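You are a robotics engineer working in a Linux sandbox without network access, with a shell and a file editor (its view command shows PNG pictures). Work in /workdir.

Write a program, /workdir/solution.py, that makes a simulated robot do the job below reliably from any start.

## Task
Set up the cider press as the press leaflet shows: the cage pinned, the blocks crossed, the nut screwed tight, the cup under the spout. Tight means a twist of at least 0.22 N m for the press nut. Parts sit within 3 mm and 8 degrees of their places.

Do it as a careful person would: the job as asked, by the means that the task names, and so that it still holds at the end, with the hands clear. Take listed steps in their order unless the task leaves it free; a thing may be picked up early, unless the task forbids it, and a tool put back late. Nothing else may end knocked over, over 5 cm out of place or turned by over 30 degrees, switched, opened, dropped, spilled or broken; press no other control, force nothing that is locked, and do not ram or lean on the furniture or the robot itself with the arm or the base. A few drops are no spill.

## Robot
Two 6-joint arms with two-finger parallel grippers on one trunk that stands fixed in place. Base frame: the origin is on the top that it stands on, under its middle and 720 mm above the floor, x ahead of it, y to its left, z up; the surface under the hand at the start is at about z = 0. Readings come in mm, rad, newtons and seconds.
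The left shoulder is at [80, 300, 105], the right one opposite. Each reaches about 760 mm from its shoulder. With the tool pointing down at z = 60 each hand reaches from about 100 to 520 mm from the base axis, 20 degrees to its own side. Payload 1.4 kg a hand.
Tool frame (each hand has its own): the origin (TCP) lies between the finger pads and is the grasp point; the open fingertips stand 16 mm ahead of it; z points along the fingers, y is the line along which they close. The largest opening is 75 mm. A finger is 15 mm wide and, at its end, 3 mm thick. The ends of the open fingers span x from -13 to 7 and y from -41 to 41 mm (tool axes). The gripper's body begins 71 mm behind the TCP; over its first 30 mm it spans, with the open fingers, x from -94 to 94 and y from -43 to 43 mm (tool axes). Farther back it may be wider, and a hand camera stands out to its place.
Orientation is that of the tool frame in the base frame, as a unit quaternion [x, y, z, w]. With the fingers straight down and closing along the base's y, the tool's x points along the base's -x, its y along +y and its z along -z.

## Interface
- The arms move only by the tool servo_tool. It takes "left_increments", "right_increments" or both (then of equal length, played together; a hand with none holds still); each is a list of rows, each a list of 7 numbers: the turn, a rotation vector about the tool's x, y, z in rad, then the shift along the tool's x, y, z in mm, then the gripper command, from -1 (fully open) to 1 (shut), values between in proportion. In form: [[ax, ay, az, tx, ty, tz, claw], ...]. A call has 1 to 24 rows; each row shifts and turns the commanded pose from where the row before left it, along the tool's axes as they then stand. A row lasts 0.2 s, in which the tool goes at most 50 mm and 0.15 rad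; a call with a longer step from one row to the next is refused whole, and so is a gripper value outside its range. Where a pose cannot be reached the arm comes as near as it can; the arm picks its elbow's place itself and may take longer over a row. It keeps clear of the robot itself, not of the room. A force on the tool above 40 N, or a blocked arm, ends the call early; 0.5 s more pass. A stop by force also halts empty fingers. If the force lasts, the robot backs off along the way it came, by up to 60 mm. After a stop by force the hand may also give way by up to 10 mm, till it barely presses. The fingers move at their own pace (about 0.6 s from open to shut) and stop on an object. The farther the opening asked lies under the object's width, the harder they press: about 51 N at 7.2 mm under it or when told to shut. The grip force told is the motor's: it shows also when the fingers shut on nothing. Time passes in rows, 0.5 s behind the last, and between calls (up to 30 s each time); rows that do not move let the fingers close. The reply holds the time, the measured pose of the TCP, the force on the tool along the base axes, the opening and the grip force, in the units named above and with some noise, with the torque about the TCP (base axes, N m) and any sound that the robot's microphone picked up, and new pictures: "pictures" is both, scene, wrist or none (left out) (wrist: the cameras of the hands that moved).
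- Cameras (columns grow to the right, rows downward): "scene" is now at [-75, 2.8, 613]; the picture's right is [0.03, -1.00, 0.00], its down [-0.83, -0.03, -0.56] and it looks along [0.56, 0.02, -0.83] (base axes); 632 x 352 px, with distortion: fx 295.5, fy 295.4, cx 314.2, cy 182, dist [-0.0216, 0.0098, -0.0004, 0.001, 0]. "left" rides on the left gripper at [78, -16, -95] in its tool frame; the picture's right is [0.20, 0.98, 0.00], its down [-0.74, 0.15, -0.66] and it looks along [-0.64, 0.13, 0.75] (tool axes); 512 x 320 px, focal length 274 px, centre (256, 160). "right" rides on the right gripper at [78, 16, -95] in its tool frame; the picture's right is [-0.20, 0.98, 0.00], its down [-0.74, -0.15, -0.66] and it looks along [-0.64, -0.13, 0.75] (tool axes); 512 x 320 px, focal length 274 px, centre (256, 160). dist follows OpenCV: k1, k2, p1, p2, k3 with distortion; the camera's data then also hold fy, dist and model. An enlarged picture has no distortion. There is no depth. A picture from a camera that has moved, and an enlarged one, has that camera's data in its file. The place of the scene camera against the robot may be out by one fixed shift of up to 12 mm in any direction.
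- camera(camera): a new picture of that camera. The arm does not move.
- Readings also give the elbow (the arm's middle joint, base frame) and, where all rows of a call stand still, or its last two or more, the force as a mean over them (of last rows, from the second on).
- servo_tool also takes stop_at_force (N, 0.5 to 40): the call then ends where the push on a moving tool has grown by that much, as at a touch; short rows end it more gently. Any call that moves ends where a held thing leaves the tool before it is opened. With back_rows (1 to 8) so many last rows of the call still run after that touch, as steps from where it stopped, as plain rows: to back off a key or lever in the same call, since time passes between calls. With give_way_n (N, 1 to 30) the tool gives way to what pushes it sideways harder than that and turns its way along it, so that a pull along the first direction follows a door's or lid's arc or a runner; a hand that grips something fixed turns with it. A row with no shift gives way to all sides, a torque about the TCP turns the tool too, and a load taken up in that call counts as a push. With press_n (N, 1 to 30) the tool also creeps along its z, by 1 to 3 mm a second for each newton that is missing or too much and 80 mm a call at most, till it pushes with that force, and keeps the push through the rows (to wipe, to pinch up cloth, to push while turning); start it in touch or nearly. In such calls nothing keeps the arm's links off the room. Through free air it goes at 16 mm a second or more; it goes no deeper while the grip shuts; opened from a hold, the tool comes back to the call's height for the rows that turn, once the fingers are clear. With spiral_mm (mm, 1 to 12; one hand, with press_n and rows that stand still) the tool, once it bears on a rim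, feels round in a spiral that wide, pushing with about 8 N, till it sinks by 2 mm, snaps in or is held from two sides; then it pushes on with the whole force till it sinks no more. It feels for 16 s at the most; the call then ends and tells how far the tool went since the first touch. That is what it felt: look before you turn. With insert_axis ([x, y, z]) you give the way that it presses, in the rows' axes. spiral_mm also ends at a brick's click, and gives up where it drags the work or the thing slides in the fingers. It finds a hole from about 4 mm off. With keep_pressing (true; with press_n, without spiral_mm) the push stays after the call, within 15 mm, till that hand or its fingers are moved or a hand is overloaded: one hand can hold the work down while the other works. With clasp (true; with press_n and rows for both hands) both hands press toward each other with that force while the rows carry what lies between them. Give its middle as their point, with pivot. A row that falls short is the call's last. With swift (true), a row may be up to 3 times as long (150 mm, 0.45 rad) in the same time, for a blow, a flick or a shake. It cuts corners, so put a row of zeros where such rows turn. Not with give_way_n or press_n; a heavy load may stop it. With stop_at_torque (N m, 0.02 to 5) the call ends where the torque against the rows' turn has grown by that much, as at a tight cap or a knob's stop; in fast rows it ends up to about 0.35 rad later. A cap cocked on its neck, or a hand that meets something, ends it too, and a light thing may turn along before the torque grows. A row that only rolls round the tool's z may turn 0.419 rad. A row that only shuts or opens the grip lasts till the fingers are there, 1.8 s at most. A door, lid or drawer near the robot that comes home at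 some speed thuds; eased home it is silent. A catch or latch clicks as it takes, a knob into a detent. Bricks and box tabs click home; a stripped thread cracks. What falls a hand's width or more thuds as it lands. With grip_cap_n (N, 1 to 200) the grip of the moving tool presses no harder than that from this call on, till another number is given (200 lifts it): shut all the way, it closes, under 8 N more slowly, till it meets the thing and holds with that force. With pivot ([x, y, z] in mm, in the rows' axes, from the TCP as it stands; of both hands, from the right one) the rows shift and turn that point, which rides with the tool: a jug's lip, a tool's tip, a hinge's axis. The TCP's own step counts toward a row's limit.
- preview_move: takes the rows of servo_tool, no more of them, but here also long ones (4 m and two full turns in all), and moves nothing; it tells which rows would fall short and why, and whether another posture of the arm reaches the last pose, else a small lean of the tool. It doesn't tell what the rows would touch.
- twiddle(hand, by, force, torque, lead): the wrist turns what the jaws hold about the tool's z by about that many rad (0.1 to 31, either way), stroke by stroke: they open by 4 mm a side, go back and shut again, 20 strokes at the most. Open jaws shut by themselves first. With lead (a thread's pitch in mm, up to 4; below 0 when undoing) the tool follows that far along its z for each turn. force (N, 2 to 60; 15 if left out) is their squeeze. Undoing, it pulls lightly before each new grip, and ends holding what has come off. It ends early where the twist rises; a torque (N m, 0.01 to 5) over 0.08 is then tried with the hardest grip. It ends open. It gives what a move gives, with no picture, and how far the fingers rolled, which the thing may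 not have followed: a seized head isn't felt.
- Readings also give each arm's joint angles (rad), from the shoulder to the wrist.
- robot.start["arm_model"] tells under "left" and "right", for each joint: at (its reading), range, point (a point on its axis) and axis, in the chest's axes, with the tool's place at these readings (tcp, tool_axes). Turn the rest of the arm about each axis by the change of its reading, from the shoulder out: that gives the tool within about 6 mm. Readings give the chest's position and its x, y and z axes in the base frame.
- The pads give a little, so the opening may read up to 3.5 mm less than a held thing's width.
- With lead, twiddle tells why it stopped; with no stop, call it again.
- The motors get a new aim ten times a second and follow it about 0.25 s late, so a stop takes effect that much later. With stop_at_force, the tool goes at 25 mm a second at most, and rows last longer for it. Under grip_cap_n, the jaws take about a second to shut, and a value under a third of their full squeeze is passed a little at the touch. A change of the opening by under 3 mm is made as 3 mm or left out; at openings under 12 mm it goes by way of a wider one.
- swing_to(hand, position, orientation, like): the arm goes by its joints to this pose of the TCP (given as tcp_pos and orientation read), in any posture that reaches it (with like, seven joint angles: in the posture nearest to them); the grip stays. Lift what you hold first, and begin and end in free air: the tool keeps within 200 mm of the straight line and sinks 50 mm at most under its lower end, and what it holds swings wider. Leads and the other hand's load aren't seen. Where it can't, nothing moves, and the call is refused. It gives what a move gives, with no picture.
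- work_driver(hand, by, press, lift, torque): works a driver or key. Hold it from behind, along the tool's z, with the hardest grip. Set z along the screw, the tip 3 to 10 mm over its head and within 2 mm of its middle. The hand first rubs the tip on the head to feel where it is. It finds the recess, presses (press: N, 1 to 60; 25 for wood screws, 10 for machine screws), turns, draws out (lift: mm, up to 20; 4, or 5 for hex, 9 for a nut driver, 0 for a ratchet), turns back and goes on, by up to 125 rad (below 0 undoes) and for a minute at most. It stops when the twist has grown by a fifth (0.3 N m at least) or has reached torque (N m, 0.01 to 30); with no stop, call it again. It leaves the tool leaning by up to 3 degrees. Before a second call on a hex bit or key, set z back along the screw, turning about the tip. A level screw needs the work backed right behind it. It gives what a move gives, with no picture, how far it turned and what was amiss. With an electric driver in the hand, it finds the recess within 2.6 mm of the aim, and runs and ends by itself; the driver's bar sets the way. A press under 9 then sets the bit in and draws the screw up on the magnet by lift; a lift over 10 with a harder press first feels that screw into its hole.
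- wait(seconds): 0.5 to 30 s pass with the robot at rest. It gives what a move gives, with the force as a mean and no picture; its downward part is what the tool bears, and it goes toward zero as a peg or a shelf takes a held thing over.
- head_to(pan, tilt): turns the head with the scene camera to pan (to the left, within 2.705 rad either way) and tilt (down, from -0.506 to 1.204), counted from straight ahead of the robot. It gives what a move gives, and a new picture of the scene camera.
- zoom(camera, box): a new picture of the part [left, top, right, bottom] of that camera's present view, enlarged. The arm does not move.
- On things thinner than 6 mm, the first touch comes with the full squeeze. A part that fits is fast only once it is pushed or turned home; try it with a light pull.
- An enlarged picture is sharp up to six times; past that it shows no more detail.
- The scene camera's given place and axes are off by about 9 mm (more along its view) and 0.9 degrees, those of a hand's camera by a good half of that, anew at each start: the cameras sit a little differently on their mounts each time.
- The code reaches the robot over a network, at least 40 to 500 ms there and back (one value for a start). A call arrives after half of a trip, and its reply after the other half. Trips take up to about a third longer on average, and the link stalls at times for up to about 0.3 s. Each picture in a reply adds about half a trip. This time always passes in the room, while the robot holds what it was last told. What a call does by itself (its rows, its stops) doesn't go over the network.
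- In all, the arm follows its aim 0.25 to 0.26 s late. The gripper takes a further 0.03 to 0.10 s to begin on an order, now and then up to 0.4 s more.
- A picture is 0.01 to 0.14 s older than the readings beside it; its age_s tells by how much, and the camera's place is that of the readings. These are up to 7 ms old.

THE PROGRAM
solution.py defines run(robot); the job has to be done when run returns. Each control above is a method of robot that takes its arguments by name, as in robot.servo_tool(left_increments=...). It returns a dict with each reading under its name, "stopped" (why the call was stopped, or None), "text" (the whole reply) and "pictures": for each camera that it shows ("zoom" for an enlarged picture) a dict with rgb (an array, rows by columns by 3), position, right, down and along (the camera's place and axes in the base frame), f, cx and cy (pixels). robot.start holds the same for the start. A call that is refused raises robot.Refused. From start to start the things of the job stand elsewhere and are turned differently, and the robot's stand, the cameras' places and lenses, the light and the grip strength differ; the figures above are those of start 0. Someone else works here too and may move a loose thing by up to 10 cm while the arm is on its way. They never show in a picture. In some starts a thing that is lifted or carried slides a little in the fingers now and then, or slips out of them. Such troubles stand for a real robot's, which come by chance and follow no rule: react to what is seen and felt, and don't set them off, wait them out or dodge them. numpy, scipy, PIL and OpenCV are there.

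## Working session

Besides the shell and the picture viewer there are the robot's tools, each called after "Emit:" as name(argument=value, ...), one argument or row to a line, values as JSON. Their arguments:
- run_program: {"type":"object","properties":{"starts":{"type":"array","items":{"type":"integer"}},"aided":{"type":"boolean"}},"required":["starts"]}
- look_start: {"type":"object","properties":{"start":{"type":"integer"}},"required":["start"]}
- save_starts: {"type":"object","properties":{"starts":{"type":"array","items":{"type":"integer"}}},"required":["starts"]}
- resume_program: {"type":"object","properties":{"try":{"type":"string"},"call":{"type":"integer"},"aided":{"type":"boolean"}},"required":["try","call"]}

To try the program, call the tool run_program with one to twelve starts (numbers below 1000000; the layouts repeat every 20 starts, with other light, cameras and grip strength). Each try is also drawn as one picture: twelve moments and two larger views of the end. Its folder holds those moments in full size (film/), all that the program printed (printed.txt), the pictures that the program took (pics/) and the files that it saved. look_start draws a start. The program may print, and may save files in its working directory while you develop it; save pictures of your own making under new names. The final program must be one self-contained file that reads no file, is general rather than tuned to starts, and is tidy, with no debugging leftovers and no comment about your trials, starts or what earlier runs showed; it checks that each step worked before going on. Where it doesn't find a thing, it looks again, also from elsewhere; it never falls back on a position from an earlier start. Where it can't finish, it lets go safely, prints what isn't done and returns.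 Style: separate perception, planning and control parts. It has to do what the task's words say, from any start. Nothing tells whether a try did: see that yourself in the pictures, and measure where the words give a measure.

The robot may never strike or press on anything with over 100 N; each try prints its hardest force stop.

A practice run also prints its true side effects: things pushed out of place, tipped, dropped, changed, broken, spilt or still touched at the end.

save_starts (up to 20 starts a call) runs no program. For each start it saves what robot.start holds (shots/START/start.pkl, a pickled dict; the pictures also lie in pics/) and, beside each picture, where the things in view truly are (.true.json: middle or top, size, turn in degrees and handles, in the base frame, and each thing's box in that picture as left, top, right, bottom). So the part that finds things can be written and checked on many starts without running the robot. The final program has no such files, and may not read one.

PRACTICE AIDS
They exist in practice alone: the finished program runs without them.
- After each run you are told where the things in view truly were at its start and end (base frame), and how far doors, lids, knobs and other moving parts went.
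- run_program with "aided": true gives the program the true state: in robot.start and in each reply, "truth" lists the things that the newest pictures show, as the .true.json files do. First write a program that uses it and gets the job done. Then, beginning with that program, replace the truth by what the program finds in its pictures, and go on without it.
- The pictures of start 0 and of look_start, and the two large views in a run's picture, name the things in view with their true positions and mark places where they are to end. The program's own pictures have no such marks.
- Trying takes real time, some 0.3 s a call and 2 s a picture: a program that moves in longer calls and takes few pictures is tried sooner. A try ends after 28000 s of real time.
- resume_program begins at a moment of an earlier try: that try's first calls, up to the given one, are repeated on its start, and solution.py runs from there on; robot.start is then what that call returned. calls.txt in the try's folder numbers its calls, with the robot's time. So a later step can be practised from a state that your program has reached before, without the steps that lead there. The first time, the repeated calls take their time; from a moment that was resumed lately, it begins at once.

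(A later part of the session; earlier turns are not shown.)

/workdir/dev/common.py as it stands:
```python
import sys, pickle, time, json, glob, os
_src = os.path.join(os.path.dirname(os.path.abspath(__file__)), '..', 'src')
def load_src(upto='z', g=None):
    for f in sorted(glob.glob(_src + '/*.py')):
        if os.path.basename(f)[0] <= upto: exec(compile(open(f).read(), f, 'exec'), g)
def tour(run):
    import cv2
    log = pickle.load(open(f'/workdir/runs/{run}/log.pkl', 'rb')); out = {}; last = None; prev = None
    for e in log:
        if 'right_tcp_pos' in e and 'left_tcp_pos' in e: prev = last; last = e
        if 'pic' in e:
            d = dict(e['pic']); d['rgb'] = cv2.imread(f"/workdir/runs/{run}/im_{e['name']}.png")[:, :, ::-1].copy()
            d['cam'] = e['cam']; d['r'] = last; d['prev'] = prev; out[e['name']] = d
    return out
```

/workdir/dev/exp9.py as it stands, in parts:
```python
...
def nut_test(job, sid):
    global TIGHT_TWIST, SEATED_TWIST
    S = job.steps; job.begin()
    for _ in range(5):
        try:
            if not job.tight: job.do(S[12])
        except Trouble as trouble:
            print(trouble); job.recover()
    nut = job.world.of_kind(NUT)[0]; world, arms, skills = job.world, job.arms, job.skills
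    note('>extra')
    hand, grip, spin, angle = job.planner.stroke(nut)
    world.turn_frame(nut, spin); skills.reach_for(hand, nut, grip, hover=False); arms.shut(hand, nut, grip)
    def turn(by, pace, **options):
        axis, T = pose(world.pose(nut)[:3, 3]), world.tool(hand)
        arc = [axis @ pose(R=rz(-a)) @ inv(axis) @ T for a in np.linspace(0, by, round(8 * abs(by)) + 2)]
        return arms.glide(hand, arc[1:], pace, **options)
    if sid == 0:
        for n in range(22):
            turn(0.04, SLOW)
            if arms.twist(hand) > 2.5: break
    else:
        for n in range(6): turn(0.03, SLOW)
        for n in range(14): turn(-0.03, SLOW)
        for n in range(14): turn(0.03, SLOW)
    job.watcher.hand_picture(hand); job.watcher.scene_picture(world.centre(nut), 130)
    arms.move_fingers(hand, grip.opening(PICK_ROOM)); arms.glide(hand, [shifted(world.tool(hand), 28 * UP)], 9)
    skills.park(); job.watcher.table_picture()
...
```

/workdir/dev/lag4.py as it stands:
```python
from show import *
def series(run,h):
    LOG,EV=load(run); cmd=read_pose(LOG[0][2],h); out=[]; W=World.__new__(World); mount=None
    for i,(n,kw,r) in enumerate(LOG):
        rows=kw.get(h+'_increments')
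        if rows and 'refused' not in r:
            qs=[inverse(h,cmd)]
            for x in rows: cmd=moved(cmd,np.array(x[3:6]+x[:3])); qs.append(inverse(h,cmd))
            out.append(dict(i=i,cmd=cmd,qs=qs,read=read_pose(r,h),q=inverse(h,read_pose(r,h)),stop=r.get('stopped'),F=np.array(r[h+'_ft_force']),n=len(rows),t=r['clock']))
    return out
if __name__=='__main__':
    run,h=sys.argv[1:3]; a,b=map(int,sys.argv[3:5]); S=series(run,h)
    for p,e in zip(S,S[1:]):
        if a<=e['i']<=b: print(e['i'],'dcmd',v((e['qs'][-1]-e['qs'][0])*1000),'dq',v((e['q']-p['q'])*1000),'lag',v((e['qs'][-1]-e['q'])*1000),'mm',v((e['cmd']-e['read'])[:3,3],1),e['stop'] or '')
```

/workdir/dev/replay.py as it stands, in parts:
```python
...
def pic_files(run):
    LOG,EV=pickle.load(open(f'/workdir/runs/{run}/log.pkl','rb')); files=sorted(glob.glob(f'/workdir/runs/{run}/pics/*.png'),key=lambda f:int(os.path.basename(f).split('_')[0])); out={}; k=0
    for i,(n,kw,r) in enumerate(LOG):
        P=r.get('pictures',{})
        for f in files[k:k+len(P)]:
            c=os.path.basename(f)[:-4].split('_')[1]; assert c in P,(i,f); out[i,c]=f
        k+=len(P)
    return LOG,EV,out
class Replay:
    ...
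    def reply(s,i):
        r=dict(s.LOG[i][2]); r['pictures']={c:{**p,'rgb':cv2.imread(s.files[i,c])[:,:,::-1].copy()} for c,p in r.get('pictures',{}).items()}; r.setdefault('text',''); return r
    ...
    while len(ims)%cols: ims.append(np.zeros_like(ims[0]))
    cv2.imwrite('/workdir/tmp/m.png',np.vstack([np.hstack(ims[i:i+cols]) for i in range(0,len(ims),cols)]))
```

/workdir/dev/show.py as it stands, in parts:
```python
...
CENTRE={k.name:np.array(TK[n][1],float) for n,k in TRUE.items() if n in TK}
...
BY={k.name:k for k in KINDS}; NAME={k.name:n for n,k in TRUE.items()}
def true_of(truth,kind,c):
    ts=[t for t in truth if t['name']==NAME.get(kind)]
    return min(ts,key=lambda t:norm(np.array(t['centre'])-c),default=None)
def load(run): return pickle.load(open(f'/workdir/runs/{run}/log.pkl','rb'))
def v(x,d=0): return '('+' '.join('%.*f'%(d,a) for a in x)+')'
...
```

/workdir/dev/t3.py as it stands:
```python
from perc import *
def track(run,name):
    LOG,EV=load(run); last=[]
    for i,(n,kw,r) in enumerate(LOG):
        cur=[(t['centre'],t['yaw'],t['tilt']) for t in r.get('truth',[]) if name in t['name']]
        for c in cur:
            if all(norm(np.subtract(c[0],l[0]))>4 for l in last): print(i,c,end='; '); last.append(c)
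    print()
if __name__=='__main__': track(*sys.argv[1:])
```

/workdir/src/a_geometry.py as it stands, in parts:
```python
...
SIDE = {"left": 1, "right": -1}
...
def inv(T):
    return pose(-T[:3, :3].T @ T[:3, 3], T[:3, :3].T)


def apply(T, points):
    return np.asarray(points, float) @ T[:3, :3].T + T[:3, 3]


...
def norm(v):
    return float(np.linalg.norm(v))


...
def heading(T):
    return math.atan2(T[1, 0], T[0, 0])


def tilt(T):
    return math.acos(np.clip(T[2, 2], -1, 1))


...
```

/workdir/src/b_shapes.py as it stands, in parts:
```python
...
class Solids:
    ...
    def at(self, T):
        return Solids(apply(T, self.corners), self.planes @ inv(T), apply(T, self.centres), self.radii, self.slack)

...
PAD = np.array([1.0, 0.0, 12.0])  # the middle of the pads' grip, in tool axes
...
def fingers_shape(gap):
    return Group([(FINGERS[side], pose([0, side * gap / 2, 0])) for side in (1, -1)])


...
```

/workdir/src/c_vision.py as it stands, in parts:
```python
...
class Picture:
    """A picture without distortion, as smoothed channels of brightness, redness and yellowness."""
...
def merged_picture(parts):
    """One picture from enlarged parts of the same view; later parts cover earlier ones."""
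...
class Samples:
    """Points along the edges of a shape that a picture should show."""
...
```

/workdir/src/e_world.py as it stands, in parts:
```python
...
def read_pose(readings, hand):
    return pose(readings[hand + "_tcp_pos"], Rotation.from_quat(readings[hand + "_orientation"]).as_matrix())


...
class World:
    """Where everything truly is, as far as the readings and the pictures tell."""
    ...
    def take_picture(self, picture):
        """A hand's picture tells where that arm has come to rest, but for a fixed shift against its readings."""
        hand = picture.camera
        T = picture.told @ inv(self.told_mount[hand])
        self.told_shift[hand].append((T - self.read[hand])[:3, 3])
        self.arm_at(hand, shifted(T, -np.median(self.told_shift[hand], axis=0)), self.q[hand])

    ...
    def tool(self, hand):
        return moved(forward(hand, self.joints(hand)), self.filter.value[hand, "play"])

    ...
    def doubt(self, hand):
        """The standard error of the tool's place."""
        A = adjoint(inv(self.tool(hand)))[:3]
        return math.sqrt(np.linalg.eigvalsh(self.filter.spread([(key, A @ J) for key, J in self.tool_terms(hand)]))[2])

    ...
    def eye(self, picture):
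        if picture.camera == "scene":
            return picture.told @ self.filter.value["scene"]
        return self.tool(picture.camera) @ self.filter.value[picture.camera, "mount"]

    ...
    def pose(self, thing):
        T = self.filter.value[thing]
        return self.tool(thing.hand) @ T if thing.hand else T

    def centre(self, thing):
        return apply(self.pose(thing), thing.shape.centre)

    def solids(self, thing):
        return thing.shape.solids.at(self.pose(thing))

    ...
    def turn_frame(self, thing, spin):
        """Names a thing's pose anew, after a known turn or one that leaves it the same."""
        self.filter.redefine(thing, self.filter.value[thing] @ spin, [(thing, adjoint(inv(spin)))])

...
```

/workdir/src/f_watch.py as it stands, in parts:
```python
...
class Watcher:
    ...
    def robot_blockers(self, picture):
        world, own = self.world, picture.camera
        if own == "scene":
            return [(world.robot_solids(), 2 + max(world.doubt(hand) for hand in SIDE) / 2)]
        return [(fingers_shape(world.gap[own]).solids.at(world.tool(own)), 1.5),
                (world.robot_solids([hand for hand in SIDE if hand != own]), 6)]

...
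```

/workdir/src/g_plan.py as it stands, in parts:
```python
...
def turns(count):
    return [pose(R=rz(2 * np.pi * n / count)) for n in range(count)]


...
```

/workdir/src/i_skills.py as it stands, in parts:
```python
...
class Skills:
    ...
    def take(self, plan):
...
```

```bash
cd /workdir; export OMP_NUM_THREADS=1 OPENBLAS_NUM_THREADS=1
TQ=1 python3 dev/show.py 009_start4 38 165 | cut -c1-150 | sed 's/ t[0-9]* / /; s/ F([^)]*)//'
```

```text
 38 zoom pres (10.8 -1.6 0.6) nut* (11.2 -1.4 0.8) t0/1
 39 r n3 d6.6 (291.5 -160.7 217.4) g31.4 M(0.00 0.26 -0.02) a-2.514 stop_at_f=18.0 
 40 camera pres (11.0 -1.8 0.6) nut* (11.4 -1.4 1.0)
 41 zoom pres (10.9 -1.7 0.6) nut* (11.1 -1.4 0.9) 
 41>let_go nut
 42 r n1 d0.0 (292.7 -160.2 219.5) g47.4 M(-0.03 0.10 0.02) a-2.509 
 43 r n10 d62.0 (275.4 -171.9 280.2) g47.4 M(0.02 -0.04 0.01) a-2.512 
 44 camera pres? (10.9 -1.4 0.7) nut (11.0 -1.2 0.9)
 45 zoom pres (10.9 -1.3 0.7) nut (10.7 -1.3 0.9)
 45>do press nut
 45>screw press nut nut
 45>stir nut
 46 r n3 d50.6 (271.0 -135.7 247.6) g0.0 M(0.00 0.02 -0.01) a-2.516 
 47 camera pres (10.4 -0.3 0.7) nut (10.2 -0.3 0.9)
 48 zoom pres (10.3 -0.3 0.7) nut (10.2 -0.4 0.9) t2/0
 49 r n1 d2.5 (272.1 -135.4 244.3) g0.0 M(-0.06 0.01 -0.01) a-2.518 
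 50 r n9 d26.8 (274.3 -134.6 216.0) g0.0 M(0.00 0.03 -0.03) a-2.507 stop_at_f=18.0 
 51 r n2 d2.0 (273.6 -135.0 216.7) g0.0 M(-0.03 -0.01 0.00) a-2.515   
 52 r n21 d33.2 (266.1 -167.8 221.9) g0.0 M(0.06 -0.14 0.02) a-2.519 
 53 r n21 d31.6 (283.6 -187.9 219.8) g0.0 M(-0.01 0.11 0.09) a-2.515 
 54 r n21 d32.7 (312.4 -177.5 219.8) g0.0 M(0.07 0.03 0.02) a-2.519 
 55 r n21 d56.0 (297.4 -133.6 211.7) g0.0 M(0.00 0.04 0.02) a-2.520 
 56 r n10 d62.8 (296.7 -132.4 275.4) g0.0 M(0.05 -0.03 0.02) a-2.514 
 57 camera 
 58 camera pres? (10.1 -0.0 0.8) nut (9.2 -0.6 1.6) t2/0
 59 zoom pres (10.1 -0.1 0.8) nut (9.6 -0.3 1.4) t2/0
 59>stir nut
 60 r n3 d48.1 (263.8 -141.1 240.5) g0.0 M(-0.03 0.03 0.08) a-2.509 
 61 camera pres (9.6 0.1 0.8) nut (9.4 -0.1 1.2) t2/0
 62 zoom pres (9.5 0.1 0.8) nut (9.3 -0.1 1.2) t2/0
 63 r n9 d27.7 (265.7 -141.0 213.9) g0.0 M(-0.02 0.02 0.01) a-2.511 stop_at_f=18.0   
 64 r n21 d32.3 (270.3 -174.8 216.1) g0.0 M(0.02 -0.05 0.04) a-2.504 
 65 r n21 d31.9 (292.7 -187.2 215.7) g0.0 M(0.05 0.04 0.02) a-2.507 
 66 r n21 d32.8 (317.6 -167.2 214.1) g0.0 M(0.08 0.02 0.00) a-2.508 
 67 r n12 d43.6 (272.7 -187.0 208.2) g0.0 M(0.05 -0.10 -0.02) a-2.509 
 68 r n10 d62.7 (267.1 -188.9 270.5) g0.0 M(-0.01 -0.05 -0.02) a-2.507 
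 69 camera 
 70 camera pres (9.6 0.1 0.8) nut (9.8 0.1 1.1) t2/0
 71 zoom pres (9.5 0.1 0.8) nut (9.3 0.0 1.1) t2/0 
 71>stroke nut
 72 r n7 d49.3 (289.3 -162.8 232.1) g46.7 M(-0.02 0.03 -0.05) a-2.187 
 73 camera nut (10.1 1.0 0.9)
 74 r n3 d3.5 (291.5 -163.8 229.9) g46.7 M(0.00 0.05 -0.02) a-2.167 
 75 r n8 d23.8 (292.8 -163.0 205.1) g46.7 M(0.01 0.02 0.04) a-2.159 stop_at_f=18.0 
 76 r n1 d1.6 (292.7 -163.0 204.7) g46.7 M(0.02 -0.02 0.03) a-2.152 
 77 r n1 d1.9 (291.0 -162.2 206.6) g46.7 M(-0.06 0.04 -0.03) a-2.155 
 78 r n1 d0.0 (291.3 -161.9 207.1) g31.4 M(0.05 -0.11 0.00) a-2.156 grip_cap_=200.0 
 79 r n20 d6.2 (286.3 -157.3 207.4) g31.4 M(-0.25 -0.09 0.02) a2.843 stop_at_t=0.25   
 80 r n1 d0.0 (286.5 -157.1 207.4) g47.4 M(0.08 -0.01 0.03) a2.831 
 81 r n5 d27.9 (285.2 -158.3 236.0) g47.4 M(0.01 0.02 -0.02) a2.819 
 81>stroke nut
 82 r n11 d233.0 (356.2 -301.9 400.0) g47.4 M(0.00 0.02 -0.06) a-2.753 
 83 l n21 d380.1 (383.8 -50.5 311.4) g47.0 M(-0.02 -0.05 -0.02) a2.923 
 84 l n11 d153.9 (296.5 -149.5 237.0) g47.0 M(0.01 0.01 -0.02) a2.726 
 85 camera nut (8.9 2.1 1.5)
 86 l n8 d23.9 (275.9 -159.3 244.4) g47.0 M(0.05 0.02 0.00) a2.822 
 87 l n8 d22.9 (280.0 -165.7 236.6) g47.0 M(0.13 0.03 0.01) a2.875 stop_at_f=18.0 
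 87!stroke fingers did not get to nut
 87>recover 
 87>withdraw left
 88 l n6 d39.9 (278.0 -160.2 261.5) g47.0 M(0.07 0.03 0.07) a2.871 
 88>withdraw right
 89 l n19 d507.0 (357.0 287.0 414.6) g47.0 M(-0.02 0.08 0.00) a-2.943 
 90 zoom 
 91 zoom 
 92 zoom 
 93 zoom 
 94 zoom 
 95 zoom 
 96 zoom  
 96>do press nut
 96>screw press nut nut
 96>stroke nut
 97 l n19 d513.5 (279.2 -155.5 248.5) g47.0 M(0.01 0.02 -0.02) a2.321 
 98 camera nut (9.1 1.7 1.4)
 99 l n5 d3.3 (280.1 -153.4 247.4) g47.0 M(-0.06 -0.03 -0.06) a2.365 
100 l n8 d23.5 (280.4 -152.7 217.8) g47.0 M(0.02 0.00 -0.06) a2.363 stop_at_f=18.0 
101 l n3 d6.1 (281.9 -153.1 224.1) g47.0 M(-0.03 -0.01 0.01) a2.378 
102 l n1 d1.4 (280.8 -153.7 225.2) g47.0 M(-0.02 0.00 -0.01) a2.369 
103 l n1 d0.0 (283.7 -151.3 224.5) g31.2 M(0.00 -0.14 0.06) a2.370 grip_cap_=200.0 
104 l n15 d8.2 (288.8 -148.3 223.7) g31.2 M(-0.24 -0.09 0.10) a1.439 stop_at_t=0.25   
105 l n1 d0.0 (289.0 -151.2 226.5) g47.2 M(0.08 0.01 0.01) a1.435 
106 l n5 d27.6 (289.2 -152.2 256.2) g47.2 M(-0.04 -0.01 0.02) a1.425 
 106>stroke nut
107 l n17 d515.0 (354.4 289.2 417.6) g47.2 M(-0.06 -0.07 0.05) a-2.862 
108 r n16 d223.5 (294.8 -163.4 235.1) g47.4 M(0.00 0.07 0.02) a-1.689 
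109 camera nut (8.8 1.7 1.2)
110 r n2 d3.1 (295.1 -162.3 232.7) g47.4 M(-0.01 -0.01 0.01) a-1.682 
111 r n8 d24.1 (295.6 -161.5 207.2) g47.4 M(0.05 0.08 -0.04) a-1.678 stop_at_f=18.0 
112 r n1 d0.0 (295.4 -161.3 207.1) g31.7 M(0.06 -0.07 -0.04) a-1.679 grip_cap_=200.0 
113 r n21 d8.6 (290.1 -161.7 205.1) g31.5 M(0.02 0.06 -0.12) a-2.389 stop_at_t=0.25 STOP stopped in row 12 (right hand): the torque grew
114 r n4 d0.1 (290.0 -161.5 205.1) g31.5 M(0.27 0.02 0.32) a-2.394 
115 r n4 d0.1 (289.8 -161.5 205.1) g31.5 M(0.32 -0.10 0.27) a-2.419 
116 r n4 d0.1 (289.4 -161.3 205.2) g31.5 M(0.32 0.09 0.32) a-2.457 
117 r n4 d0.1 (289.3 -161.2 205.1) g31.5 M(0.21 0.08 0.30) a-2.480 
118 r n4 d0.1 (289.3 -161.3 205.1) g31.5 M(0.16 0.05 0.33) a-2.503 
119 r n4 d0.1 (289.1 -161.2 205.1) g31.5 M(0.23 0.17 0.39) a-2.532 
120 r n4 d0.1 (289.1 -161.1 205.0) g31.5 M(0.20 0.27 0.59) a-2.540   
121 r n1 d0.0 (289.3 -161.3 205.0) g47.5 M(-0.04 0.02 0.11) a-2.580 
122 r n5 d27.8 (289.7 -161.6 232.0) g47.5 M(0.05 -0.07 0.10) a-2.588 
 122>extra 
123 r n10 d6.5 (292.8 -163.3 233.5) g47.5 M(-0.03 0.06 -0.02) a-2.068 
124 camera nut (8.8 1.4 1.1)
125 r n8 d25.0 (293.2 -161.7 207.7) g47.5 M(-0.01 0.03 0.00) a-2.009 stop_at_f=18.0 
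126 r n1 d0.0 (293.5 -162.2 207.3) g31.5 M(-0.21 -0.60 -0.21) a-2.006 grip_cap_=200.0 
127 r n4 d0.2 (293.2 -161.8 207.3) g31.5 M(-0.11 0.20 0.25) a-2.007 
128 r n4 d0.2 (292.9 -161.5 207.3) g31.5 M(0.20 0.02 0.54) a-2.014 
129 r n4 d0.2 (292.8 -161.6 207.3) g31.5 M(-0.01 0.10 0.52) a-2.034 
130 r n4 d0.2 (292.2 -161.8 207.3) g31.4 M(-0.01 -0.11 0.46) a-2.064 
131 r n4 d0.2 (291.8 -162.3 207.1) g31.4 M(0.06 -0.05 0.44) a-2.106 
132 r n4 d0.2 (291.4 -162.6 207.1) g31.2 M(-0.07 -0.15 0.29) a-2.137 
133 r n4 d0.2 (291.8 -163.3 207.1) g31.2 M(-0.35 -0.12 -0.06) a-2.142 
134 r n4 d0.2 (291.9 -163.3 207.1) g31.2 M(-0.30 -0.53 -0.31) a-2.128 
135 r n4 d0.2 (292.1 -163.3 207.2) g31.2 M(0.01 -0.48 -0.31) a-2.102 
136 r n4 d0.2 (292.0 -162.9 207.2) g31.2 M(-0.27 -0.03 -0.29) a-2.083 
137 r n4 d0.2 (292.1 -163.1 207.3) g31.2 M(-0.19 0.09 -0.30) a-2.058 
138 r n4 d0.2 (292.4 -163.1 207.4) g31.2 M(0.00 -0.34 -0.32) a-2.024 
139 r n4 d0.2 (292.6 -163.1 207.5) g31.2 M(-0.05 -0.29 -0.25) a-1.992 
140 r n4 d0.2 (293.2 -163.2 207.4) g31.2 M(-0.02 -0.24 -0.29) a-1.962 
141 r n4 d0.2 (293.4 -163.1 207.5) g31.2 M(-0.01 -0.29 -0.22) a-1.931 
142 r n4 d0.2 (293.7 -163.2 207.6) g31.2 M(-0.20 0.09 -0.23) a-1.901 
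143 r n4 d0.2 (294.0 -162.6 207.5) g31.2 M(0.11 -0.35 -0.20) a-1.870 
144 r n4 d0.2 (294.3 -162.9 207.5) g31.2 M(-0.12 -0.09 -0.16) a-1.839 
145 r n4 d0.2 (294.5 -162.8 207.7) g31.2 M(0.12 -0.13 -0.17) a-1.806 
146 r n4 d0.2 (294.5 -162.3 207.7) g31.2 M(0.16 -0.09 -0.15) a-1.777 
147 r n4 d0.2 (294.5 -163.0 208.0) g31.2 M(0.02 0.02 0.12) a-1.783 
148 r n4 d0.2 (293.8 -161.9 207.8) g31.2 M(0.14 -0.08 0.22) a-1.809 
149 r n4 d0.2 (293.7 -162.1 207.6) g31.2 M(-0.04 0.04 0.18) a-1.835 
150 r n4 d0.2 (293.6 -162.6 207.7) g31.0 M(-0.07 -0.01 0.13) a-1.861 
151 r n4 d0.2 (293.1 -162.1 207.7) g31.0 M(-0.11 0.01 0.16) a-1.893 
152 r n4 d0.2 (292.6 -162.0 207.6) g31.0 M(0.14 0.01 0.26) a-1.924 
153 r n4 d0.2 (292.5 -162.1 207.6) g31.0 M(0.07 -0.29 0.20) a-1.947 
154 r n4 d0.2 (292.4 -162.3 207.5) g31.0 M(0.01 -0.11 0.23) a-1.972 
155 r n4 d0.2 (292.2 -162.6 207.6) g31.0 M(-0.02 -0.41 0.13) a-2.005 
156 r n4 d0.2 (292.1 -163.6 207.3) g30.7 M(-0.12 -0.43 0.05) a-2.048 
157 r n4 d0.2 (291.7 -163.1 207.3) g30.7 M(-0.04 -0.33 0.27) a-2.058 
158 r n4 d0.2 (291.8 -163.7 207.3) g30.7 M(0.06 -0.20 0.15) a-2.083 
159 r n4 d0.2 (291.4 -163.8 207.1) g30.7 M(-0.05 0.06 0.33) a-2.120 
160 r n4 d0.2 (290.3 -162.9 207.2) g30.7 M(0.22 -0.01 0.29) a-2.151 
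161 camera 
162 zoom 
163 r n1 d0.0 (291.5 -162.2 208.5) g46.7 M(-0.02 0.05 0.08) a-2.172 
164 r n5 d27.8 (293.6 -162.2 235.8) g46.7 M(0.02 -0.11 -0.02) a-2.182 
165 r n12 d233.4 (358.0 -301.7 400.6) g46.7 M(0.06 0.14 0.02) a-2.747 
```

```bash
cd /workdir; export OMP_NUM_THREADS=1 OPENBLAS_NUM_THREADS=1
cat > tmp/t.py <<'EOF'
import sys; sys.path.insert(0,'/workdir/dev')
from show import *
LOG,EV=load('009_start4')
print([t for t in LOG[120][2]['truth'] if t['name'] in('press nut','cider press')])
for i,(n,kw,r) in enumerate(LOG):
    if i>40 and n=='servo_tool' and (i<84 or i>101):
        h='right' if 'right_increments' in kw else 'left'
        T={t['name']:t for t in r.get('truth',[])}; a=T.get('press nut'); p=T.get('cider press')
        lever=read_pose(r,h)[:3,:3]@PAD/1000
        print(i,'%.1f'%np.degrees(heading(read_pose(r,h))),a and (a['yaw'],a['centre'][2]),p and (p['yaw'],p['tilt']),'%.2f'%(r[h+'_wrist_torque']-np.cross(lever,r[h+'_ft_force']))[2],v(r[h+'_ft_force']),end=' | ')
EOF
python3 tmp/t.py; ls runs/009_start4; cat runs/009_start4/printed.txt; tail -3 runs/009_start4/calls.txt | cut -c1-300
```

```text
[{'name': 'press nut', 'centre': [292.0, -155.0, 199.0], 'size': [80.0, 32.0, 26.0], 'yaw': 30.0, 'tilt': 0, 'foot_top_z': [186.0, 212.0]}, {'name': 'cider press', 'centre': [280.0, -155.0, 104.0], 'size': [202.0, 226.0, 209.0], 'yaw': -90.0, 'tilt': 0, 'foot_top_z': [0.0, 209.0]}]
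42 -143.8 (29.0, 209.0) (-90.0, 0) 0.02 (1 0 0) | 43 -143.9 (29.0, 209.0) (-90.0, 0) 0.01 (-1 -1 -2) | 46 -144.2 (29.0, 209.0) (-90.0, 0) -0.01 (-0 -0 2) | 49 -144.3 (29.0, 209.0) (-90.0, 0) -0.01 (-2 -1 -1) | 50 -143.6 (29.0, 209.0) (-90.0, 0) -0.03 (0 1 0) | 51 -144.1 (29.0, 209.0) (-90.0, 0) -0.00 (-0 1 1) | 52 -144.4 (167.0, 208.0) (-90.0, 0) 0.03 (0 -2 0) | 53 -144.1 (-131.0, 206.0) (-90.0, 0) 0.11 (4 -1 5) | 54 -144.3 (-75.0, 205.0) (-90.0, 0) 0.01 (2 3 2) | 55 -144.4 (47.0, 204.0) (-90.0, 0) 0.02 (1 0 1) | 56 -144.1 (47.0, 204.0) (-90.0, 0) 0.02 (-0 -0 -2) | 60 -143.8 (47.0, 204.0) (-90.0, 0) 0.08 (2 1 3) | 63 -143.9 (47.0, 204.0) (-90.0, 0) 0.00 (-0 2 2) | 64 -143.5 (-169.0, 203.0) (-90.0, 0) 0.05 (4 -2 1) | 65 -143.6 (-117.0, 202.0) (-90.0, 0) 0.02 (2 0 2) | 66 -143.7 (-50.0, 200.0) (-90.0, 0) -0.01 (2 3 3) | 67 -143.8 (-157.0, 200.0) (-90.0, 0) -0.03 (-1 1 -2) | 68 -143.6 (-157.0, 200.0) (-90.0, 0) -0.02 (-1 -0 -1) | 72 -125.3 (-157.0, 200.0) (-90.0, 0) -0.04 (2 0 1) | 74 -124.1 (-157.0, 200.0) (-90.0, 0) -0.03 (-1 1 1) | 75 -123.7 (-157.0, 200.0) (-90.0, 0) 0.04 (1 0 1) | 76 -123.3 (-157.0, 200.0) (-90.0, 0) 0.04 (1 -0 1) | 77 -123.5 (-157.0, 200.0) (-90.0, 0) -0.02 (2 0 2) | 78 -123.5 (-154.0, 200.0) (-90.0, 0) -0.00 (-1 -1 1) | 79 162.9 (131.0, 199.0) (-90.0, 0) 0.02 (1 -0 0) | 80 162.2 (131.0, 199.0) (-90.0, 0) 0.03 (1 0 -1) | 81 161.5 (131.0, 199.0) (-90.0, 0) -0.01 (-0 -2 -2) | 82 -157.7 (131.0, 199.0) (-90.0, 0) -0.08 (0 2 -2) | 83 167.4 (131.0, 199.0) (-90.0, 0) -0.04 (-1 3 -4) | 102 135.7 (131.0, 199.0) (-90.0, 0) -0.01 (2 -2 1) | 103 135.8 (130.0, 199.0) (-90.0, 0) 0.07 (0 -2 0) | 104 82.5 (80.0, 199.0) (-90.0, 0) 0.17 (-6 9 -1) | 105 82.2 (80.0, 199.0) (-90.0, 0) -0.03 (4 -2 2) | 106 81.7 (80.0, 199.0) (-90.0, 0) 0.05 (-2 4 -4) | 107 -164.0 (80.0, 199.0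) (-90.0, 0) 0.07 (-0 -2 -2) | 108 -96.8 (80.0, 199.0) (-90.0, 0) 0.02 (0 -1 1) | 110 -96.4 (80.0, 199.0) (-90.0, 0) 0.01 (-0 0 1) | 111 -96.2 (80.0, 199.0) (-90.0, 0) -0.02 (3 -0 2) | 112 -96.2 (80.0, 199.0) (-90.0, 0) -0.05 (-1 -0 -0) | 113 -136.9 (38.0, 199.0) (-90.0, 0) -0.12 (0 1 1) | 114 -137.2 (38.0, 199.0) (-90.0, 0) 0.34 (1 -3 -1) | 115 -138.6 (37.0, 199.0) (-90.0, 0) 0.28 (0 -2 0) | 116 -140.8 (35.0, 199.0) (-90.0, 0) 0.35 (2 -3 1) | 117 -142.1 (33.0, 199.0) (-90.0, 0) 0.31 (2 -1 1) | 118 -143.4 (32.0, 199.0) (-90.0, 0) 0.35 (1 -2 1) | 119 -145.0 (30.0, 199.0) (-90.0, 0) 0.41 (0 -3 0) | 120 -145.5 (30.0, 199.0) (-90.0, 0) 0.61 (2 -2 0) | 121 -147.8 (30.0, 199.0) (-90.0, 0) 0.11 (1 -0 1) | 122 -148.3 (30.0, 199.0) (-90.0, 0) 0.12 (-1 -3 -5) | 123 -118.5 (30.0, 199.0) (-90.0, 0) -0.02 (1 1 1) | 125 -115.1 (30.0, 199.0) (-90.0, 0) 0.00 (1 1 2) | 126 -115.0 (30.0, 199.0) (-90.0, 0) -0.23 (-2 1 0) | 127 -115.0 (30.0, 199.0) (-90.0, 0) 0.26 (2 -0 1) | 128 -115.4 (30.0, 199.0) (-90.0, 0) 0.55 (1 -3 -0) | 129 -116.6 (30.0, 199.0) (-90.0, 0) 0.53 (2 -2 0) | 130 -118.2 (30.0, 199.0) (-90.0, 0) 0.47 (2 -2 1) | 131 -120.7 (30.0, 199.0) (-90.0, 0) 0.44 (-2 -3 0) | 132 -122.5 (30.0, 199.0) (-90.0, 0) 0.30 (1 -0 0) | 133 -122.7 (30.0, 199.0) (-90.0, 0) -0.07 (-2 2 0) | 134 -121.9 (31.0, 199.0) (-90.0, 0) -0.33 (-3 2 0) | 135 -120.4 (33.0, 199.0) (-90.0, 0) -0.33 (-3 1 -1) | 136 -119.4 (34.0, 199.0) (-90.0, 0) -0.30 (-2 2 1) | 137 -117.9 (35.0, 199.0) (-90.0, 0) -0.31 (-2 0 0) | 138 -116.0 (37.0, 199.0) (-90.0, 0) -0.33 (-2 1 -0) | 139 -114.1 (39.0, 199.0) (-90.0, 0) -0.27 (-3 1 -0) | 140 -112.4 (41.0, 199.0) (-90.0, 0) -0.30 (-2 0 0) | 141 -110.6 (42.0, 199.0) (-90.0, 0) -0.23 (-2 1 -0) | 142 -108.9 (44.0, 199.0) (-90.0, 0) -0.25 (-2 2 0) | 143 -107.1 (46.0, 199.0) (-90.0, 0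) -0.22 (-4 -0 -0) | 144 -105.4 (48.0, 199.0) (-90.0, 0) -0.17 (-2 0 0) | 145 -103.5 (50.0, 199.0) (-90.0, 0) -0.19 (-3 0 0) | 146 -101.8 (51.0, 199.0) (-90.0, 0) -0.16 (-2 0 0) | 147 -102.2 (51.0, 199.0) (-90.0, 0) 0.13 (2 -0 2) | 148 -103.6 (50.0, 199.0) (-90.0, 0) 0.24 (3 -2 3) | 149 -105.2 (48.0, 199.0) (-90.0, 0) 0.20 (2 -1 2) | 150 -106.6 (47.0, 199.0) (-90.0, 0) 0.14 (2 1 1) | 151 -108.5 (45.0, 199.0) (-90.0, 0) 0.17 (1 -1 1) | 152 -110.2 (44.0, 199.0) (-90.0, 0) 0.28 (3 -2 5) | 153 -111.5 (43.0, 199.0) (-90.0, 0) 0.21 (1 -2 1) | 154 -113.0 (42.0, 199.0) (-90.0, 0) 0.24 (1 -1 0) | 155 -114.9 (41.0, 199.0) (-90.0, 0) 0.13 (-1 -0 0) | 156 -117.4 (41.0, 199.0) (-90.0, 0) 0.03 (-4 0 -0) | 157 -117.9 (41.0, 199.0) (-90.0, 0) 0.27 (0 -1 1) | 158 -119.4 (39.0, 199.0) (-90.0, 0) 0.15 (0 0 2) | 159 -121.5 (37.0, 199.0) (-90.0, 0) 0.33 (-0 -1 -0) | 160 -123.3 (35.0, 199.0) (-90.0, 0) 0.31 (3 -2 2) | 163 -124.5 (35.0, 199.0) (-90.0, 0) 0.09 (1 -1 1) | 164 -125.0 (35.0, 199.0) (-90.0, 0) -0.04 (-3 0 -4) | 165 -157.4 (35.0, 199.0) (-90.0, 0) 0.03 (2 -1 4) | calls.txt
film
film.png
log.pkl
pics
printed.txt
solution.py
the fingers did not get to the nut
170 267.9 s zoom
171 268.0 s zoom
172 268.1 s zoom
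```

```bash
cd /workdir; export OMP_NUM_THREADS=1 OPENBLAS_NUM_THREADS=1
cat > dev/perc.py <<'EOF'
"""perc.py RUN from to [show calls..]: replays a try's perception with the present source and compares it with the truth.
   LOGGED=1: draws the logged estimate instead (fast)"""
from show import *
from replay import Replay
import cv2
def overlay(W,P,sc=2,things=None,eye=None,most=130):
    im=cv2.resize(P.rgb[:,:,::-1],None,fx=sc,fy=sc,interpolation=cv2.INTER_CUBIC); im=np.clip((im/255.)**0.6*280,0,255).astype('u1')
    if not most: return im
    th=things or [(t.shape,W.pose(t)) for t in W.things if not t.lost]; eye=W.eye(P) if eye is None else eye
    rb=Watcher.robot_blockers(type('o',(),{'world':W}),P) if W else []
    if W and P.camera!='scene': th.append((fingers_shape(W.gap[P.camera]),W.tool(P.camera)))
    for k,(sh,T) in enumerate(th):
        own=isinstance(sh,Group)
        s=Samples(sh,T,P,eye,[(o.solids.at(X),-0.3) for o,X in th if X is not T]+([] if own else rb),most=most)
        for p in s.pixels: cv2.circle(im,tuple(np.round((p+0.5)*sc*4-2).astype(int)),4,(255,255,0) if own else (0,255,0),-1,cv2.LINE_AA,2)
    return im
def montage(ims,cols,out='/workdir/tmp/m.png'):
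    H=max(i.shape[0] for i in ims);Wd=max(i.shape[1] for i in ims)
    ims=[cv2.copyMakeBorder(i,0,H-i.shape[0],0,Wd-i.shape[1],0) for i in ims]
    while len(ims)%cols: ims.append(np.zeros_like(ims[0]))
    if os.path.exists(out): os.remove(out)
    cv2.imwrite(out,np.vstack([np.hstack(ims[i:i+cols]) for i in range(0,len(ims),cols)]))
def replay(run,upto=10**9,each=None,before=None):
    R=Replay(run); OPS={}
    for e in R.EV:
        if 'op' in e: OPS.setdefault(e['call'],[]).append(e)
    W=World(R.start); V=Watcher(R,W); S=type('S',(),{})(); S.W,S.V,S.R,S.P=W,V,R,None
    def match(rec):
        n,T,h=rec[:3]; c=apply(T,BY[n].shape.centre); ts=[t for t in W.things if t.kind.name==n and t.hand==h]
        t=min(ts,key=lambda t:norm(W.centre(t)-c),default=None)
        return t if t and norm(W.centre(t)-c)<45 else None
    def unpack(x,M):
        if isinstance(x,dict) and 'thing' in x: return None if x['thing'] is None else M[x['thing']]
        if isinstance(x,dict) and 'picture' in x: return S.P
        if isinstance(x,list): return [y for y in (unpack(y,M) for y in x) if y is not None]
        return tuple(unpack(y,M) for y in x) if isinstance(x,tuple) else x
    zooms=[]; V.table_picture=lambda: merged_picture(zooms[-7:]); last=[]
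    for i,(n,kw,r) in enumerate(R.LOG):
        if i>upto: break
        if 'refused' in r: continue
        if i and 'clock' in r: W.take(r)
        S.i,S.reply=i,r
        if n in('camera','zoom','head_to'):
            c,d=list(R.reply(i)['pictures'].items())[0]
            if n=='head_to': V.scene=d
            elif n=='zoom': zooms=zooms[-7:]+[d]; S.P=Picture(d,'scene')
            else: S.P=Picture(d,c); W.take_picture(S.P)
        for o in OPS.get(i,[]):
            M=[match(rec) for rec in o['before']]
            if len(o['before'])<len(last):
                for rec in last:
                    if not any(b[0]==rec[0] and norm((b[1]-rec[1])[:3,3])<1 for b in o['before']) and match(rec) and match(rec) not in M: W.things.remove(match(rec))
            last=o['after']; V.fallen={BY[k] for k in o['fallen']}
            for t,rec in zip(M,o['before']):
                if t: t.fitted,t.threaded=rec[4:6]
            args=unpack(o['args'],M); S.focus=args[1] if o['op']=='observe' and len(args)>1 else []
            if args and args[0] is None: print(i,'no thing for',o['op']); continue
            if o['op'] in('turn_frame','attach'):
                t=args[0]; T=o['before'][M.index(t)][1]
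                W.turn_frame(t,min(turns(t.kind.folds or 360),key=lambda s:-np.trace(inv(W.pose(t)@s)@T)))
            if before: before(S,o)
            S.shown=getattr(V if hasattr(V,o['op']) else W,o['op'])(*args,**o['kw'])
            if each: each(S,o)
        if each and i not in OPS and n in('camera','zoom'): S.focus=[]; each(S,{'op':'picture'})
    return S
def errors(S,ts):
    out=[]
    for t in ts:
        if t.kind.name not in CENTRE: continue
        T=S.W.pose(t); c=apply(T,CENTRE[t.kind.name]); tr=true_of(S.reply.get('truth',[]),t.kind.name,c)
        if tr: out.append('%s%s%s%s %s t%.0f/%d'%(t.kind.name[:4],'*'*bool(t.hand),'' if t in S.shown else '?','L'*bool(t.lost),v(c-tr['centre'],1),np.degrees(tilt(T)),tr['tilt']))
    return ' | '.join(out)
if __name__=='__main__':
    run=sys.argv[1]; a,b=map(int,sys.argv[2:4]); show=list(map(int,sys.argv[4:])); ims=[]
    def each(S,o):
        if a<=S.i and o['op']=='observe': print(S.i,S.P.camera[0],errors(S,S.focus or S.shown),'doubt %.1f %.1f'%tuple(S.W.doubt(h) for h in SIDE))
        if S.i in show and o['op'] in('observe','picture','survey','search'):
            ims.append(overlay(S.W,S.P,float(os.environ.get('SC',1.25)),most=int(os.environ.get('MOST',130)))); cv2.putText(ims[-1],str(S.i),(3,16),0,0.6,(0,255,255),2)
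    replay(run,b,each)
    if ims: montage(ims,int(os.environ.get('COLS',2)))
EOF
(python3 dev/perc.py 009_start4 0 110 > tmp/f1.txt 2>&1 & python3 dev/perc.py 009_start0 0 45 12 27 28 30 31 41 > tmp/f2.txt 2>&1; wait); cut -c1-250 tmp/f1.txt | grep -v '^[4-7][0-9] '; cut -c1-250 tmp/f2.txt
```

```text
15 r nut (12.1 -2.7 -0.4) t2/0 doubt 16.4 6.2
17 r nut (12.2 -3.2 -0.1) t2/0 doubt 16.4 5.7
23 r nut* (11.7 -2.0 1.3) t1/1 doubt 16.4 5.3
26 r pres (10.9 -0.7 0.6) t0/0 | nut* (10.3 -0.4 2.0) t3/3 doubt 16.4 3.0
27 s pres (10.9 -0.7 0.7) t0/0 | nut* (11.0 0.0 1.5) t4/3 doubt 16.4 3.0
29 r pres (10.9 -0.7 0.7) t0/0 | nut* (10.7 -0.3 1.2) t1/1 doubt 16.4 3.0
30 s pres (10.9 -0.7 0.7) t0/0 | nut* (10.5 -0.2 1.0) t1/1 doubt 16.4 3.0
32 r pres (10.8 -0.9 0.7) t0/0 | nut* (10.4 -0.3 1.5) t1/1 doubt 16.4 2.9
33 s pres (10.8 -0.8 0.7) t0/0 | nut* (10.3 -0.2 1.5) t1/1 doubt 16.4 2.9
37 r pres (10.8 -0.8 0.7) t0/0 | nut* (11.2 -0.7 1.0) t1/1 doubt 16.4 2.9
38 s pres (10.7 -0.8 0.7) t0/0 | nut* (11.0 -0.6 0.9) t1/1 doubt 16.4 2.9
85 l nut (8.7 2.3 1.5) t1/0 doubt 4.6 2.8
98 l nut (8.7 2.0 1.4) t1/0 doubt 3.3 2.7
109 r nut (8.6 1.9 1.2) t1/0 doubt 5.3 1.9
15 l nut (4.4 -2.3 -0.8) t0/0 doubt 6.2 16.4
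17 l nut (4.8 -1.9 -1.1) t0/0 doubt 5.9 16.4
25 l nut* (3.8 0.2 -1.3) t3/2 doubt 5.3 16.4
27 l pres (4.4 1.1 0.6) t0/0 | nut* (5.8 1.5 10.5) t2/3 doubt 4.2 16.4
28 s pres (4.4 1.2 0.6) t0/0 | nut*? (5.6 1.9 10.7) t2/3 doubt 4.0 16.4
30 l pres (4.5 1.0 0.6) t0/0 | nut* (5.7 1.7 11.5) t2/2 doubt 4.0 16.4
31 s pres (4.4 0.9 0.6) t0/0 | nut*? (5.5 1.6 11.5) t2/2 doubt 3.9 16.4
34 l pres (5.2 1.6 0.6) t0/0 | nut* (6.0 1.7 11.2) t3/3 doubt 3.9 16.4
35 s pres (5.2 1.7 0.6) t0/0 | nut*? (6.0 1.8 11.2) t3/3 doubt 3.9 16.4
40 l pres (3.9 0.0 0.5) t0/0 | nut* (3.9 0.4 9.8) t1/2 doubt 3.8 16.4
41 s pres (3.8 0.1 0.6) t0/0 | nut*? (3.8 0.4 9.8) t1/2 doubt 3.8 16.4
44 l pres (3.6 0.0 0.6) t0/0 | nut* (3.5 0.4 9.4) t2/3 doubt 3.7 16.4
45 s pres (3.6 -0.0 0.6) t0/0 | nut*? (3.5 0.3 9.4) t2/3 doubt 3.7 16.4
```

View /workdir/tmp/m.png

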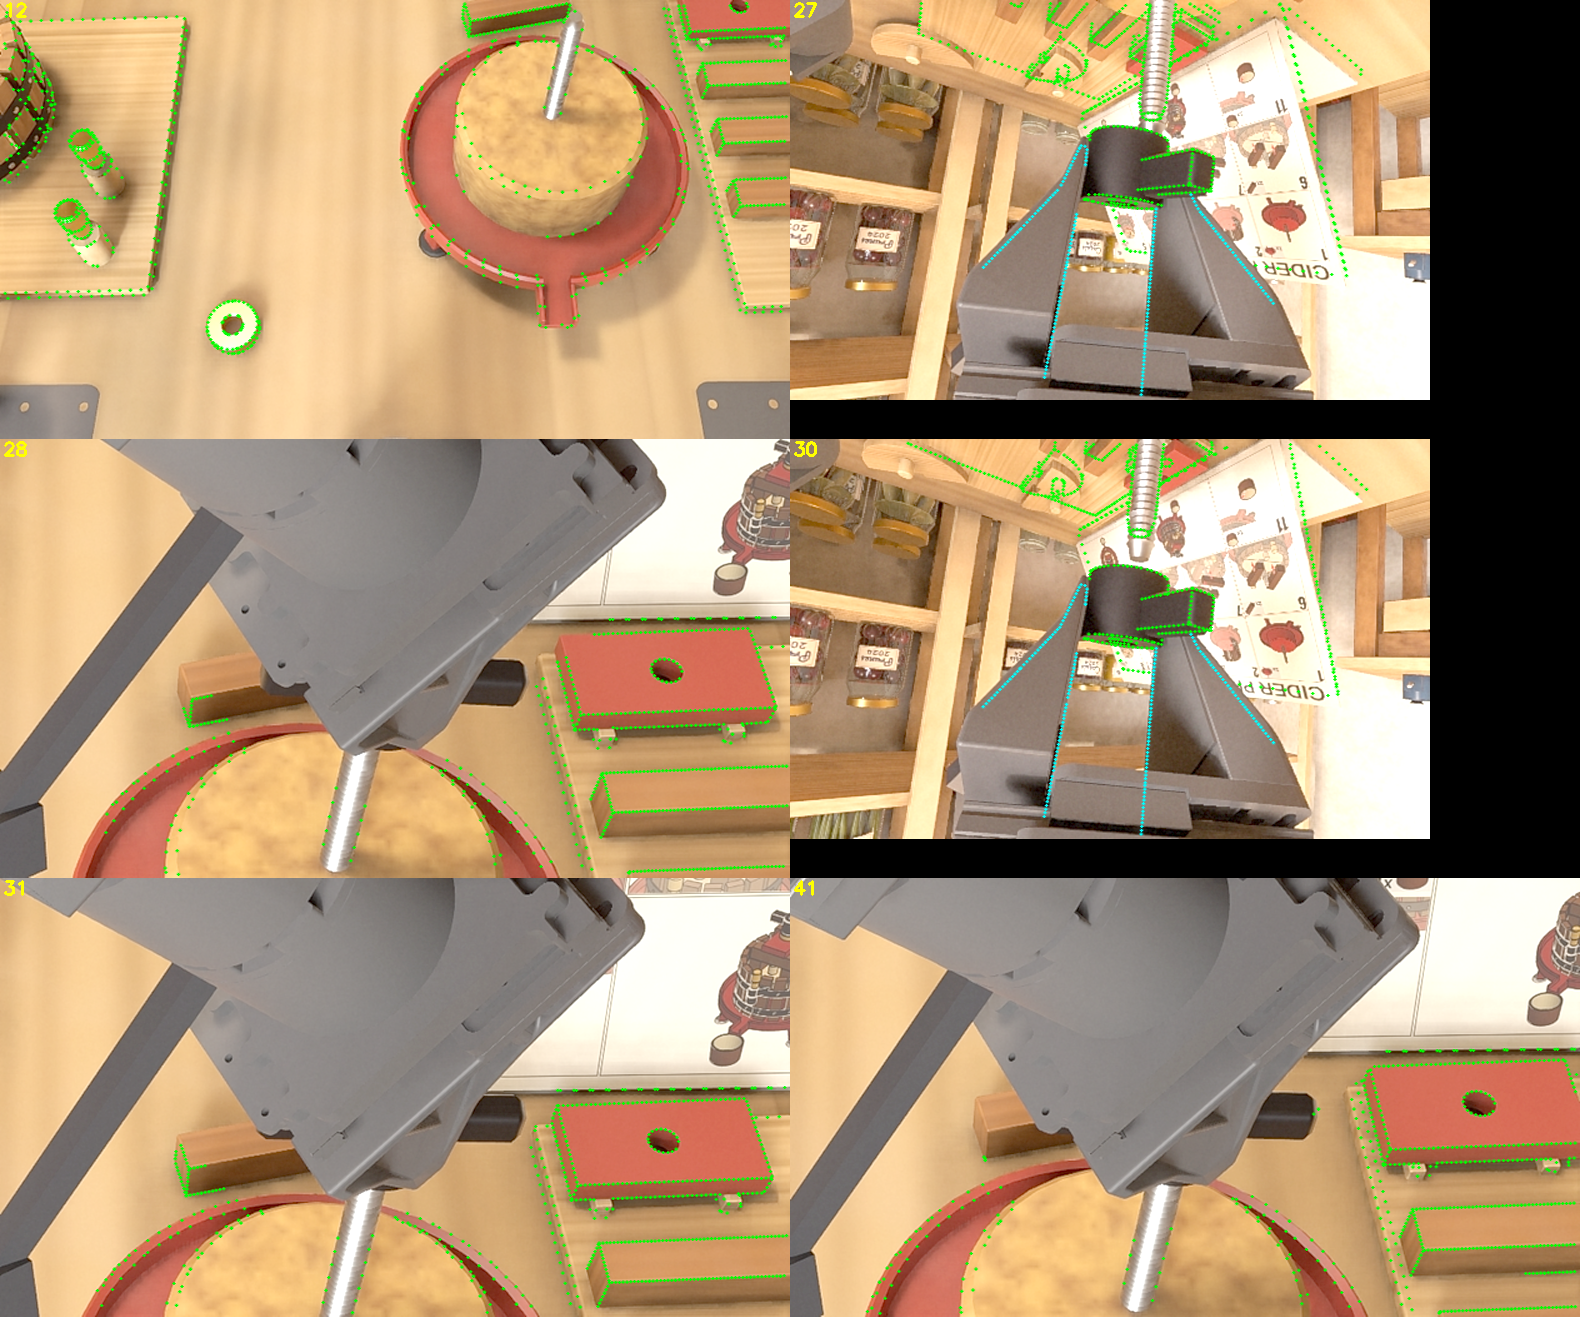

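```bash
cd /workdir; export OMP_NUM_THREADS=1 OPENBLAS_NUM_THREADS=1
python3 dev/t3.py 009_start2 block | tr ';' '\n' | grep -v 'board' | awk '{printf "%s; ", $0}' | cut -c1-1500; echo; python3 dev/show.py 009_start2 392 398;  python3 dev/show.py 009_start2 513 517; python3 dev/show.py 009_start2 558 582 | grep -v 'zoom $'
```

```text
0 ([230.0, -334.0, 21.0], -88.0, 0);  0 ([463.0, -170.0, 11.0], 80.0, 0);  0 ([334.0, -330.0, 21.0], -88.0, 0);  0 ([386.0, -328.0, 21.0], -88.0, 0);  0 ([348.0, -415.0, 9.0], -88.0, 0);  335 ([462.0, -170.0, 36.0], 80.0, 0);  337 ([297.0, 54.0, 77.0], 31.0, 6);  338 ([295.0, 50.0, 46.0], 31.0, 2);  341 ([298.0, 53.0, 44.0], 31.0, 1);  343 ([297.0, 50.0, 14.0], 31.0, 1);  361 ([297.0, 47.0, 33.0], 30.0, 1);  363 ([289.0, -109.0, 176.0], 1.0, 2);  367 ([291.0, -122.0, 156.0], 0.0, 4);  372 ([290.0, -122.0, 135.0], 0.0, 2);  389 ([291.0, -122.0, 131.0], 0.0, 0);  393 ([387.0, -350.0, 21.0], -88.0, 0);  394 ([390.0, -385.0, 21.0], -88.0, 0);  395 ([391.0, -401.0, 21.0], -88.0, 0);  416 ([228.0, -333.0, 48.0], -88.0, 0);  418 ([424.0, -390.0, 64.0], -176.0, 1);  419 ([428.0, -393.0, 58.0], -178.0, 1);  422 ([431.0, -395.0, 55.0], -179.0, 1);  425 ([433.0, -395.0, 43.0], -180.0, 1);  428 ([435.0, -397.0, 33.0], 179.0, 17);  440 ([434.0, -398.0, 55.0], 179.0, 17);  442 ([287.0, -202.0, 178.0], 179.0, 1);  445 ([292.0, -202.0, 177.0], 178.0, 0);  449 ([292.0, -189.0, 158.0], 179.0, 1);  455 ([290.0, -190.0, 135.0], 178.0, 1);  458 ([293.0, -188.0, 133.0], 178.0, 1);  479 ([336.0, -330.0, 46.0], -88.0, 0);  481 ([336.0, -158.0, 199.0], -89.0, 1);  487 ([325.0, -154.0, 180.0], -90.0, 1);  494 ([324.0, -155.0, 159.0], -90.0, 1);  498 ([324.0, -155.0, 154.0], -90.0, 1);  ; 

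392 zoom pres (-1.1 -1.8 0.5) bloc? (2.2 -1.2 0.4) 
 392>do right lower block
 392>take block right 3.6 via
393 t556 r n19 d320.6 (384.3 -326.8 102.5) F(1 1 2) g38.1 
394 camera bloc? (48.6 -3.5 -4.0)
395 t559 r n6 d45.8 (383.5 -325.2 55.1) F(-6 -0 -2) g38.1 
396 camera bloc?L (48.6 -3.5 -4.0)
397 zoom bloc?L (48.6 -3.5 -4.0)
 397!take block is not where it was
 397>recover 
 397>withdraw left
 397>withdraw right
398 t562 r n6 d39.9 (384.0 -326.4 91.1) F(0 0 -2) g38.1 

513 t721 r n17 d342.1 (296.6 -402.7 109.4) F(-0 0 1) g38.1 
514 camera bloc? (-5.3 79.1 -10.8) t8/0 
 514>take block right 4.0 via
515 t726 r n8 d129.7 (399.6 -334.1 94.2) F(-4 -1 -2) g38.1 
516 camera bloc?L (-5.3 79.1 -10.8) t8/0
 516!take block is not where it was
 516>recover 
 516>withdraw left
 516>withdraw right
517 t729 r n6 d40.4 (398.5 -332.3 132.0) F(1 0 0) g38.1 

558 zoom  
 558>do near upper block
 558>take block right 4.1
559 t802 r n18 d335.7 (397.4 -336.9 90.2) F(-3 1 -1) g38.1 
560 camera bloc? (-5.2 79.5 -11.4) t9/0
561 t805 r n6 d40.2 (393.9 -339.0 53.6) F(-2 -0 0) g38.1 
562 camera bloc?L (-5.2 79.5 -11.4) t9/0
563 zoom bloc?L (-5.2 79.5 -11.4) t9/0
 563!take block is not where it was
 563>recover 
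 563>withdraw left
 563>withdraw right
564 t808 r n6 d40.4 (393.3 -339.9 90.8) F(6 -2 2) g38.1 
565 t813 r n18 d334.7 (363.7 -297.1 413.7) F(2 -3 4) g38.1 
572 zoom  
 572>do near upper block
 572>take block right 4.0
573 t823 r n18 d331.9 (397.8 -338.6 91.4) F(-3 2 -1) g38.1 
574 camera bloc? (-5.2 79.6 -11.4) t10/0
575 t825 r n6 d41.6 (392.5 -338.3 51.6) F(-2 2 1) g38.1 
576 camera bloc? (-5.2 79.6 -11.4) t10/0
577 zoom bloc (-4.4 79.7 -11.9) t9/0
578 t828 r n2 d3.3 (395.6 -340.9 49.0) F(2 -1 0) g38.1 
579 t830 r n8 d23.6 (391.6 -341.8 27.7) F(-3 2 1) g38.1 stop_at_f=18.0 
580 t831 r n1 d2.1 (392.0 -341.2 27.4) F(0 -0 2) g38.1 
581 t832 r n1 d0.0 (392.3 -341.1 26.3) F(0 -1 1) g0.0 grip_cap_=200.0 
 581!take fingers did not shut well on block
 581>leave 
582 t838 r n21 d389.8 (366.1 -298.2 411.5) F(-0 -0 -1) g0.0 
```

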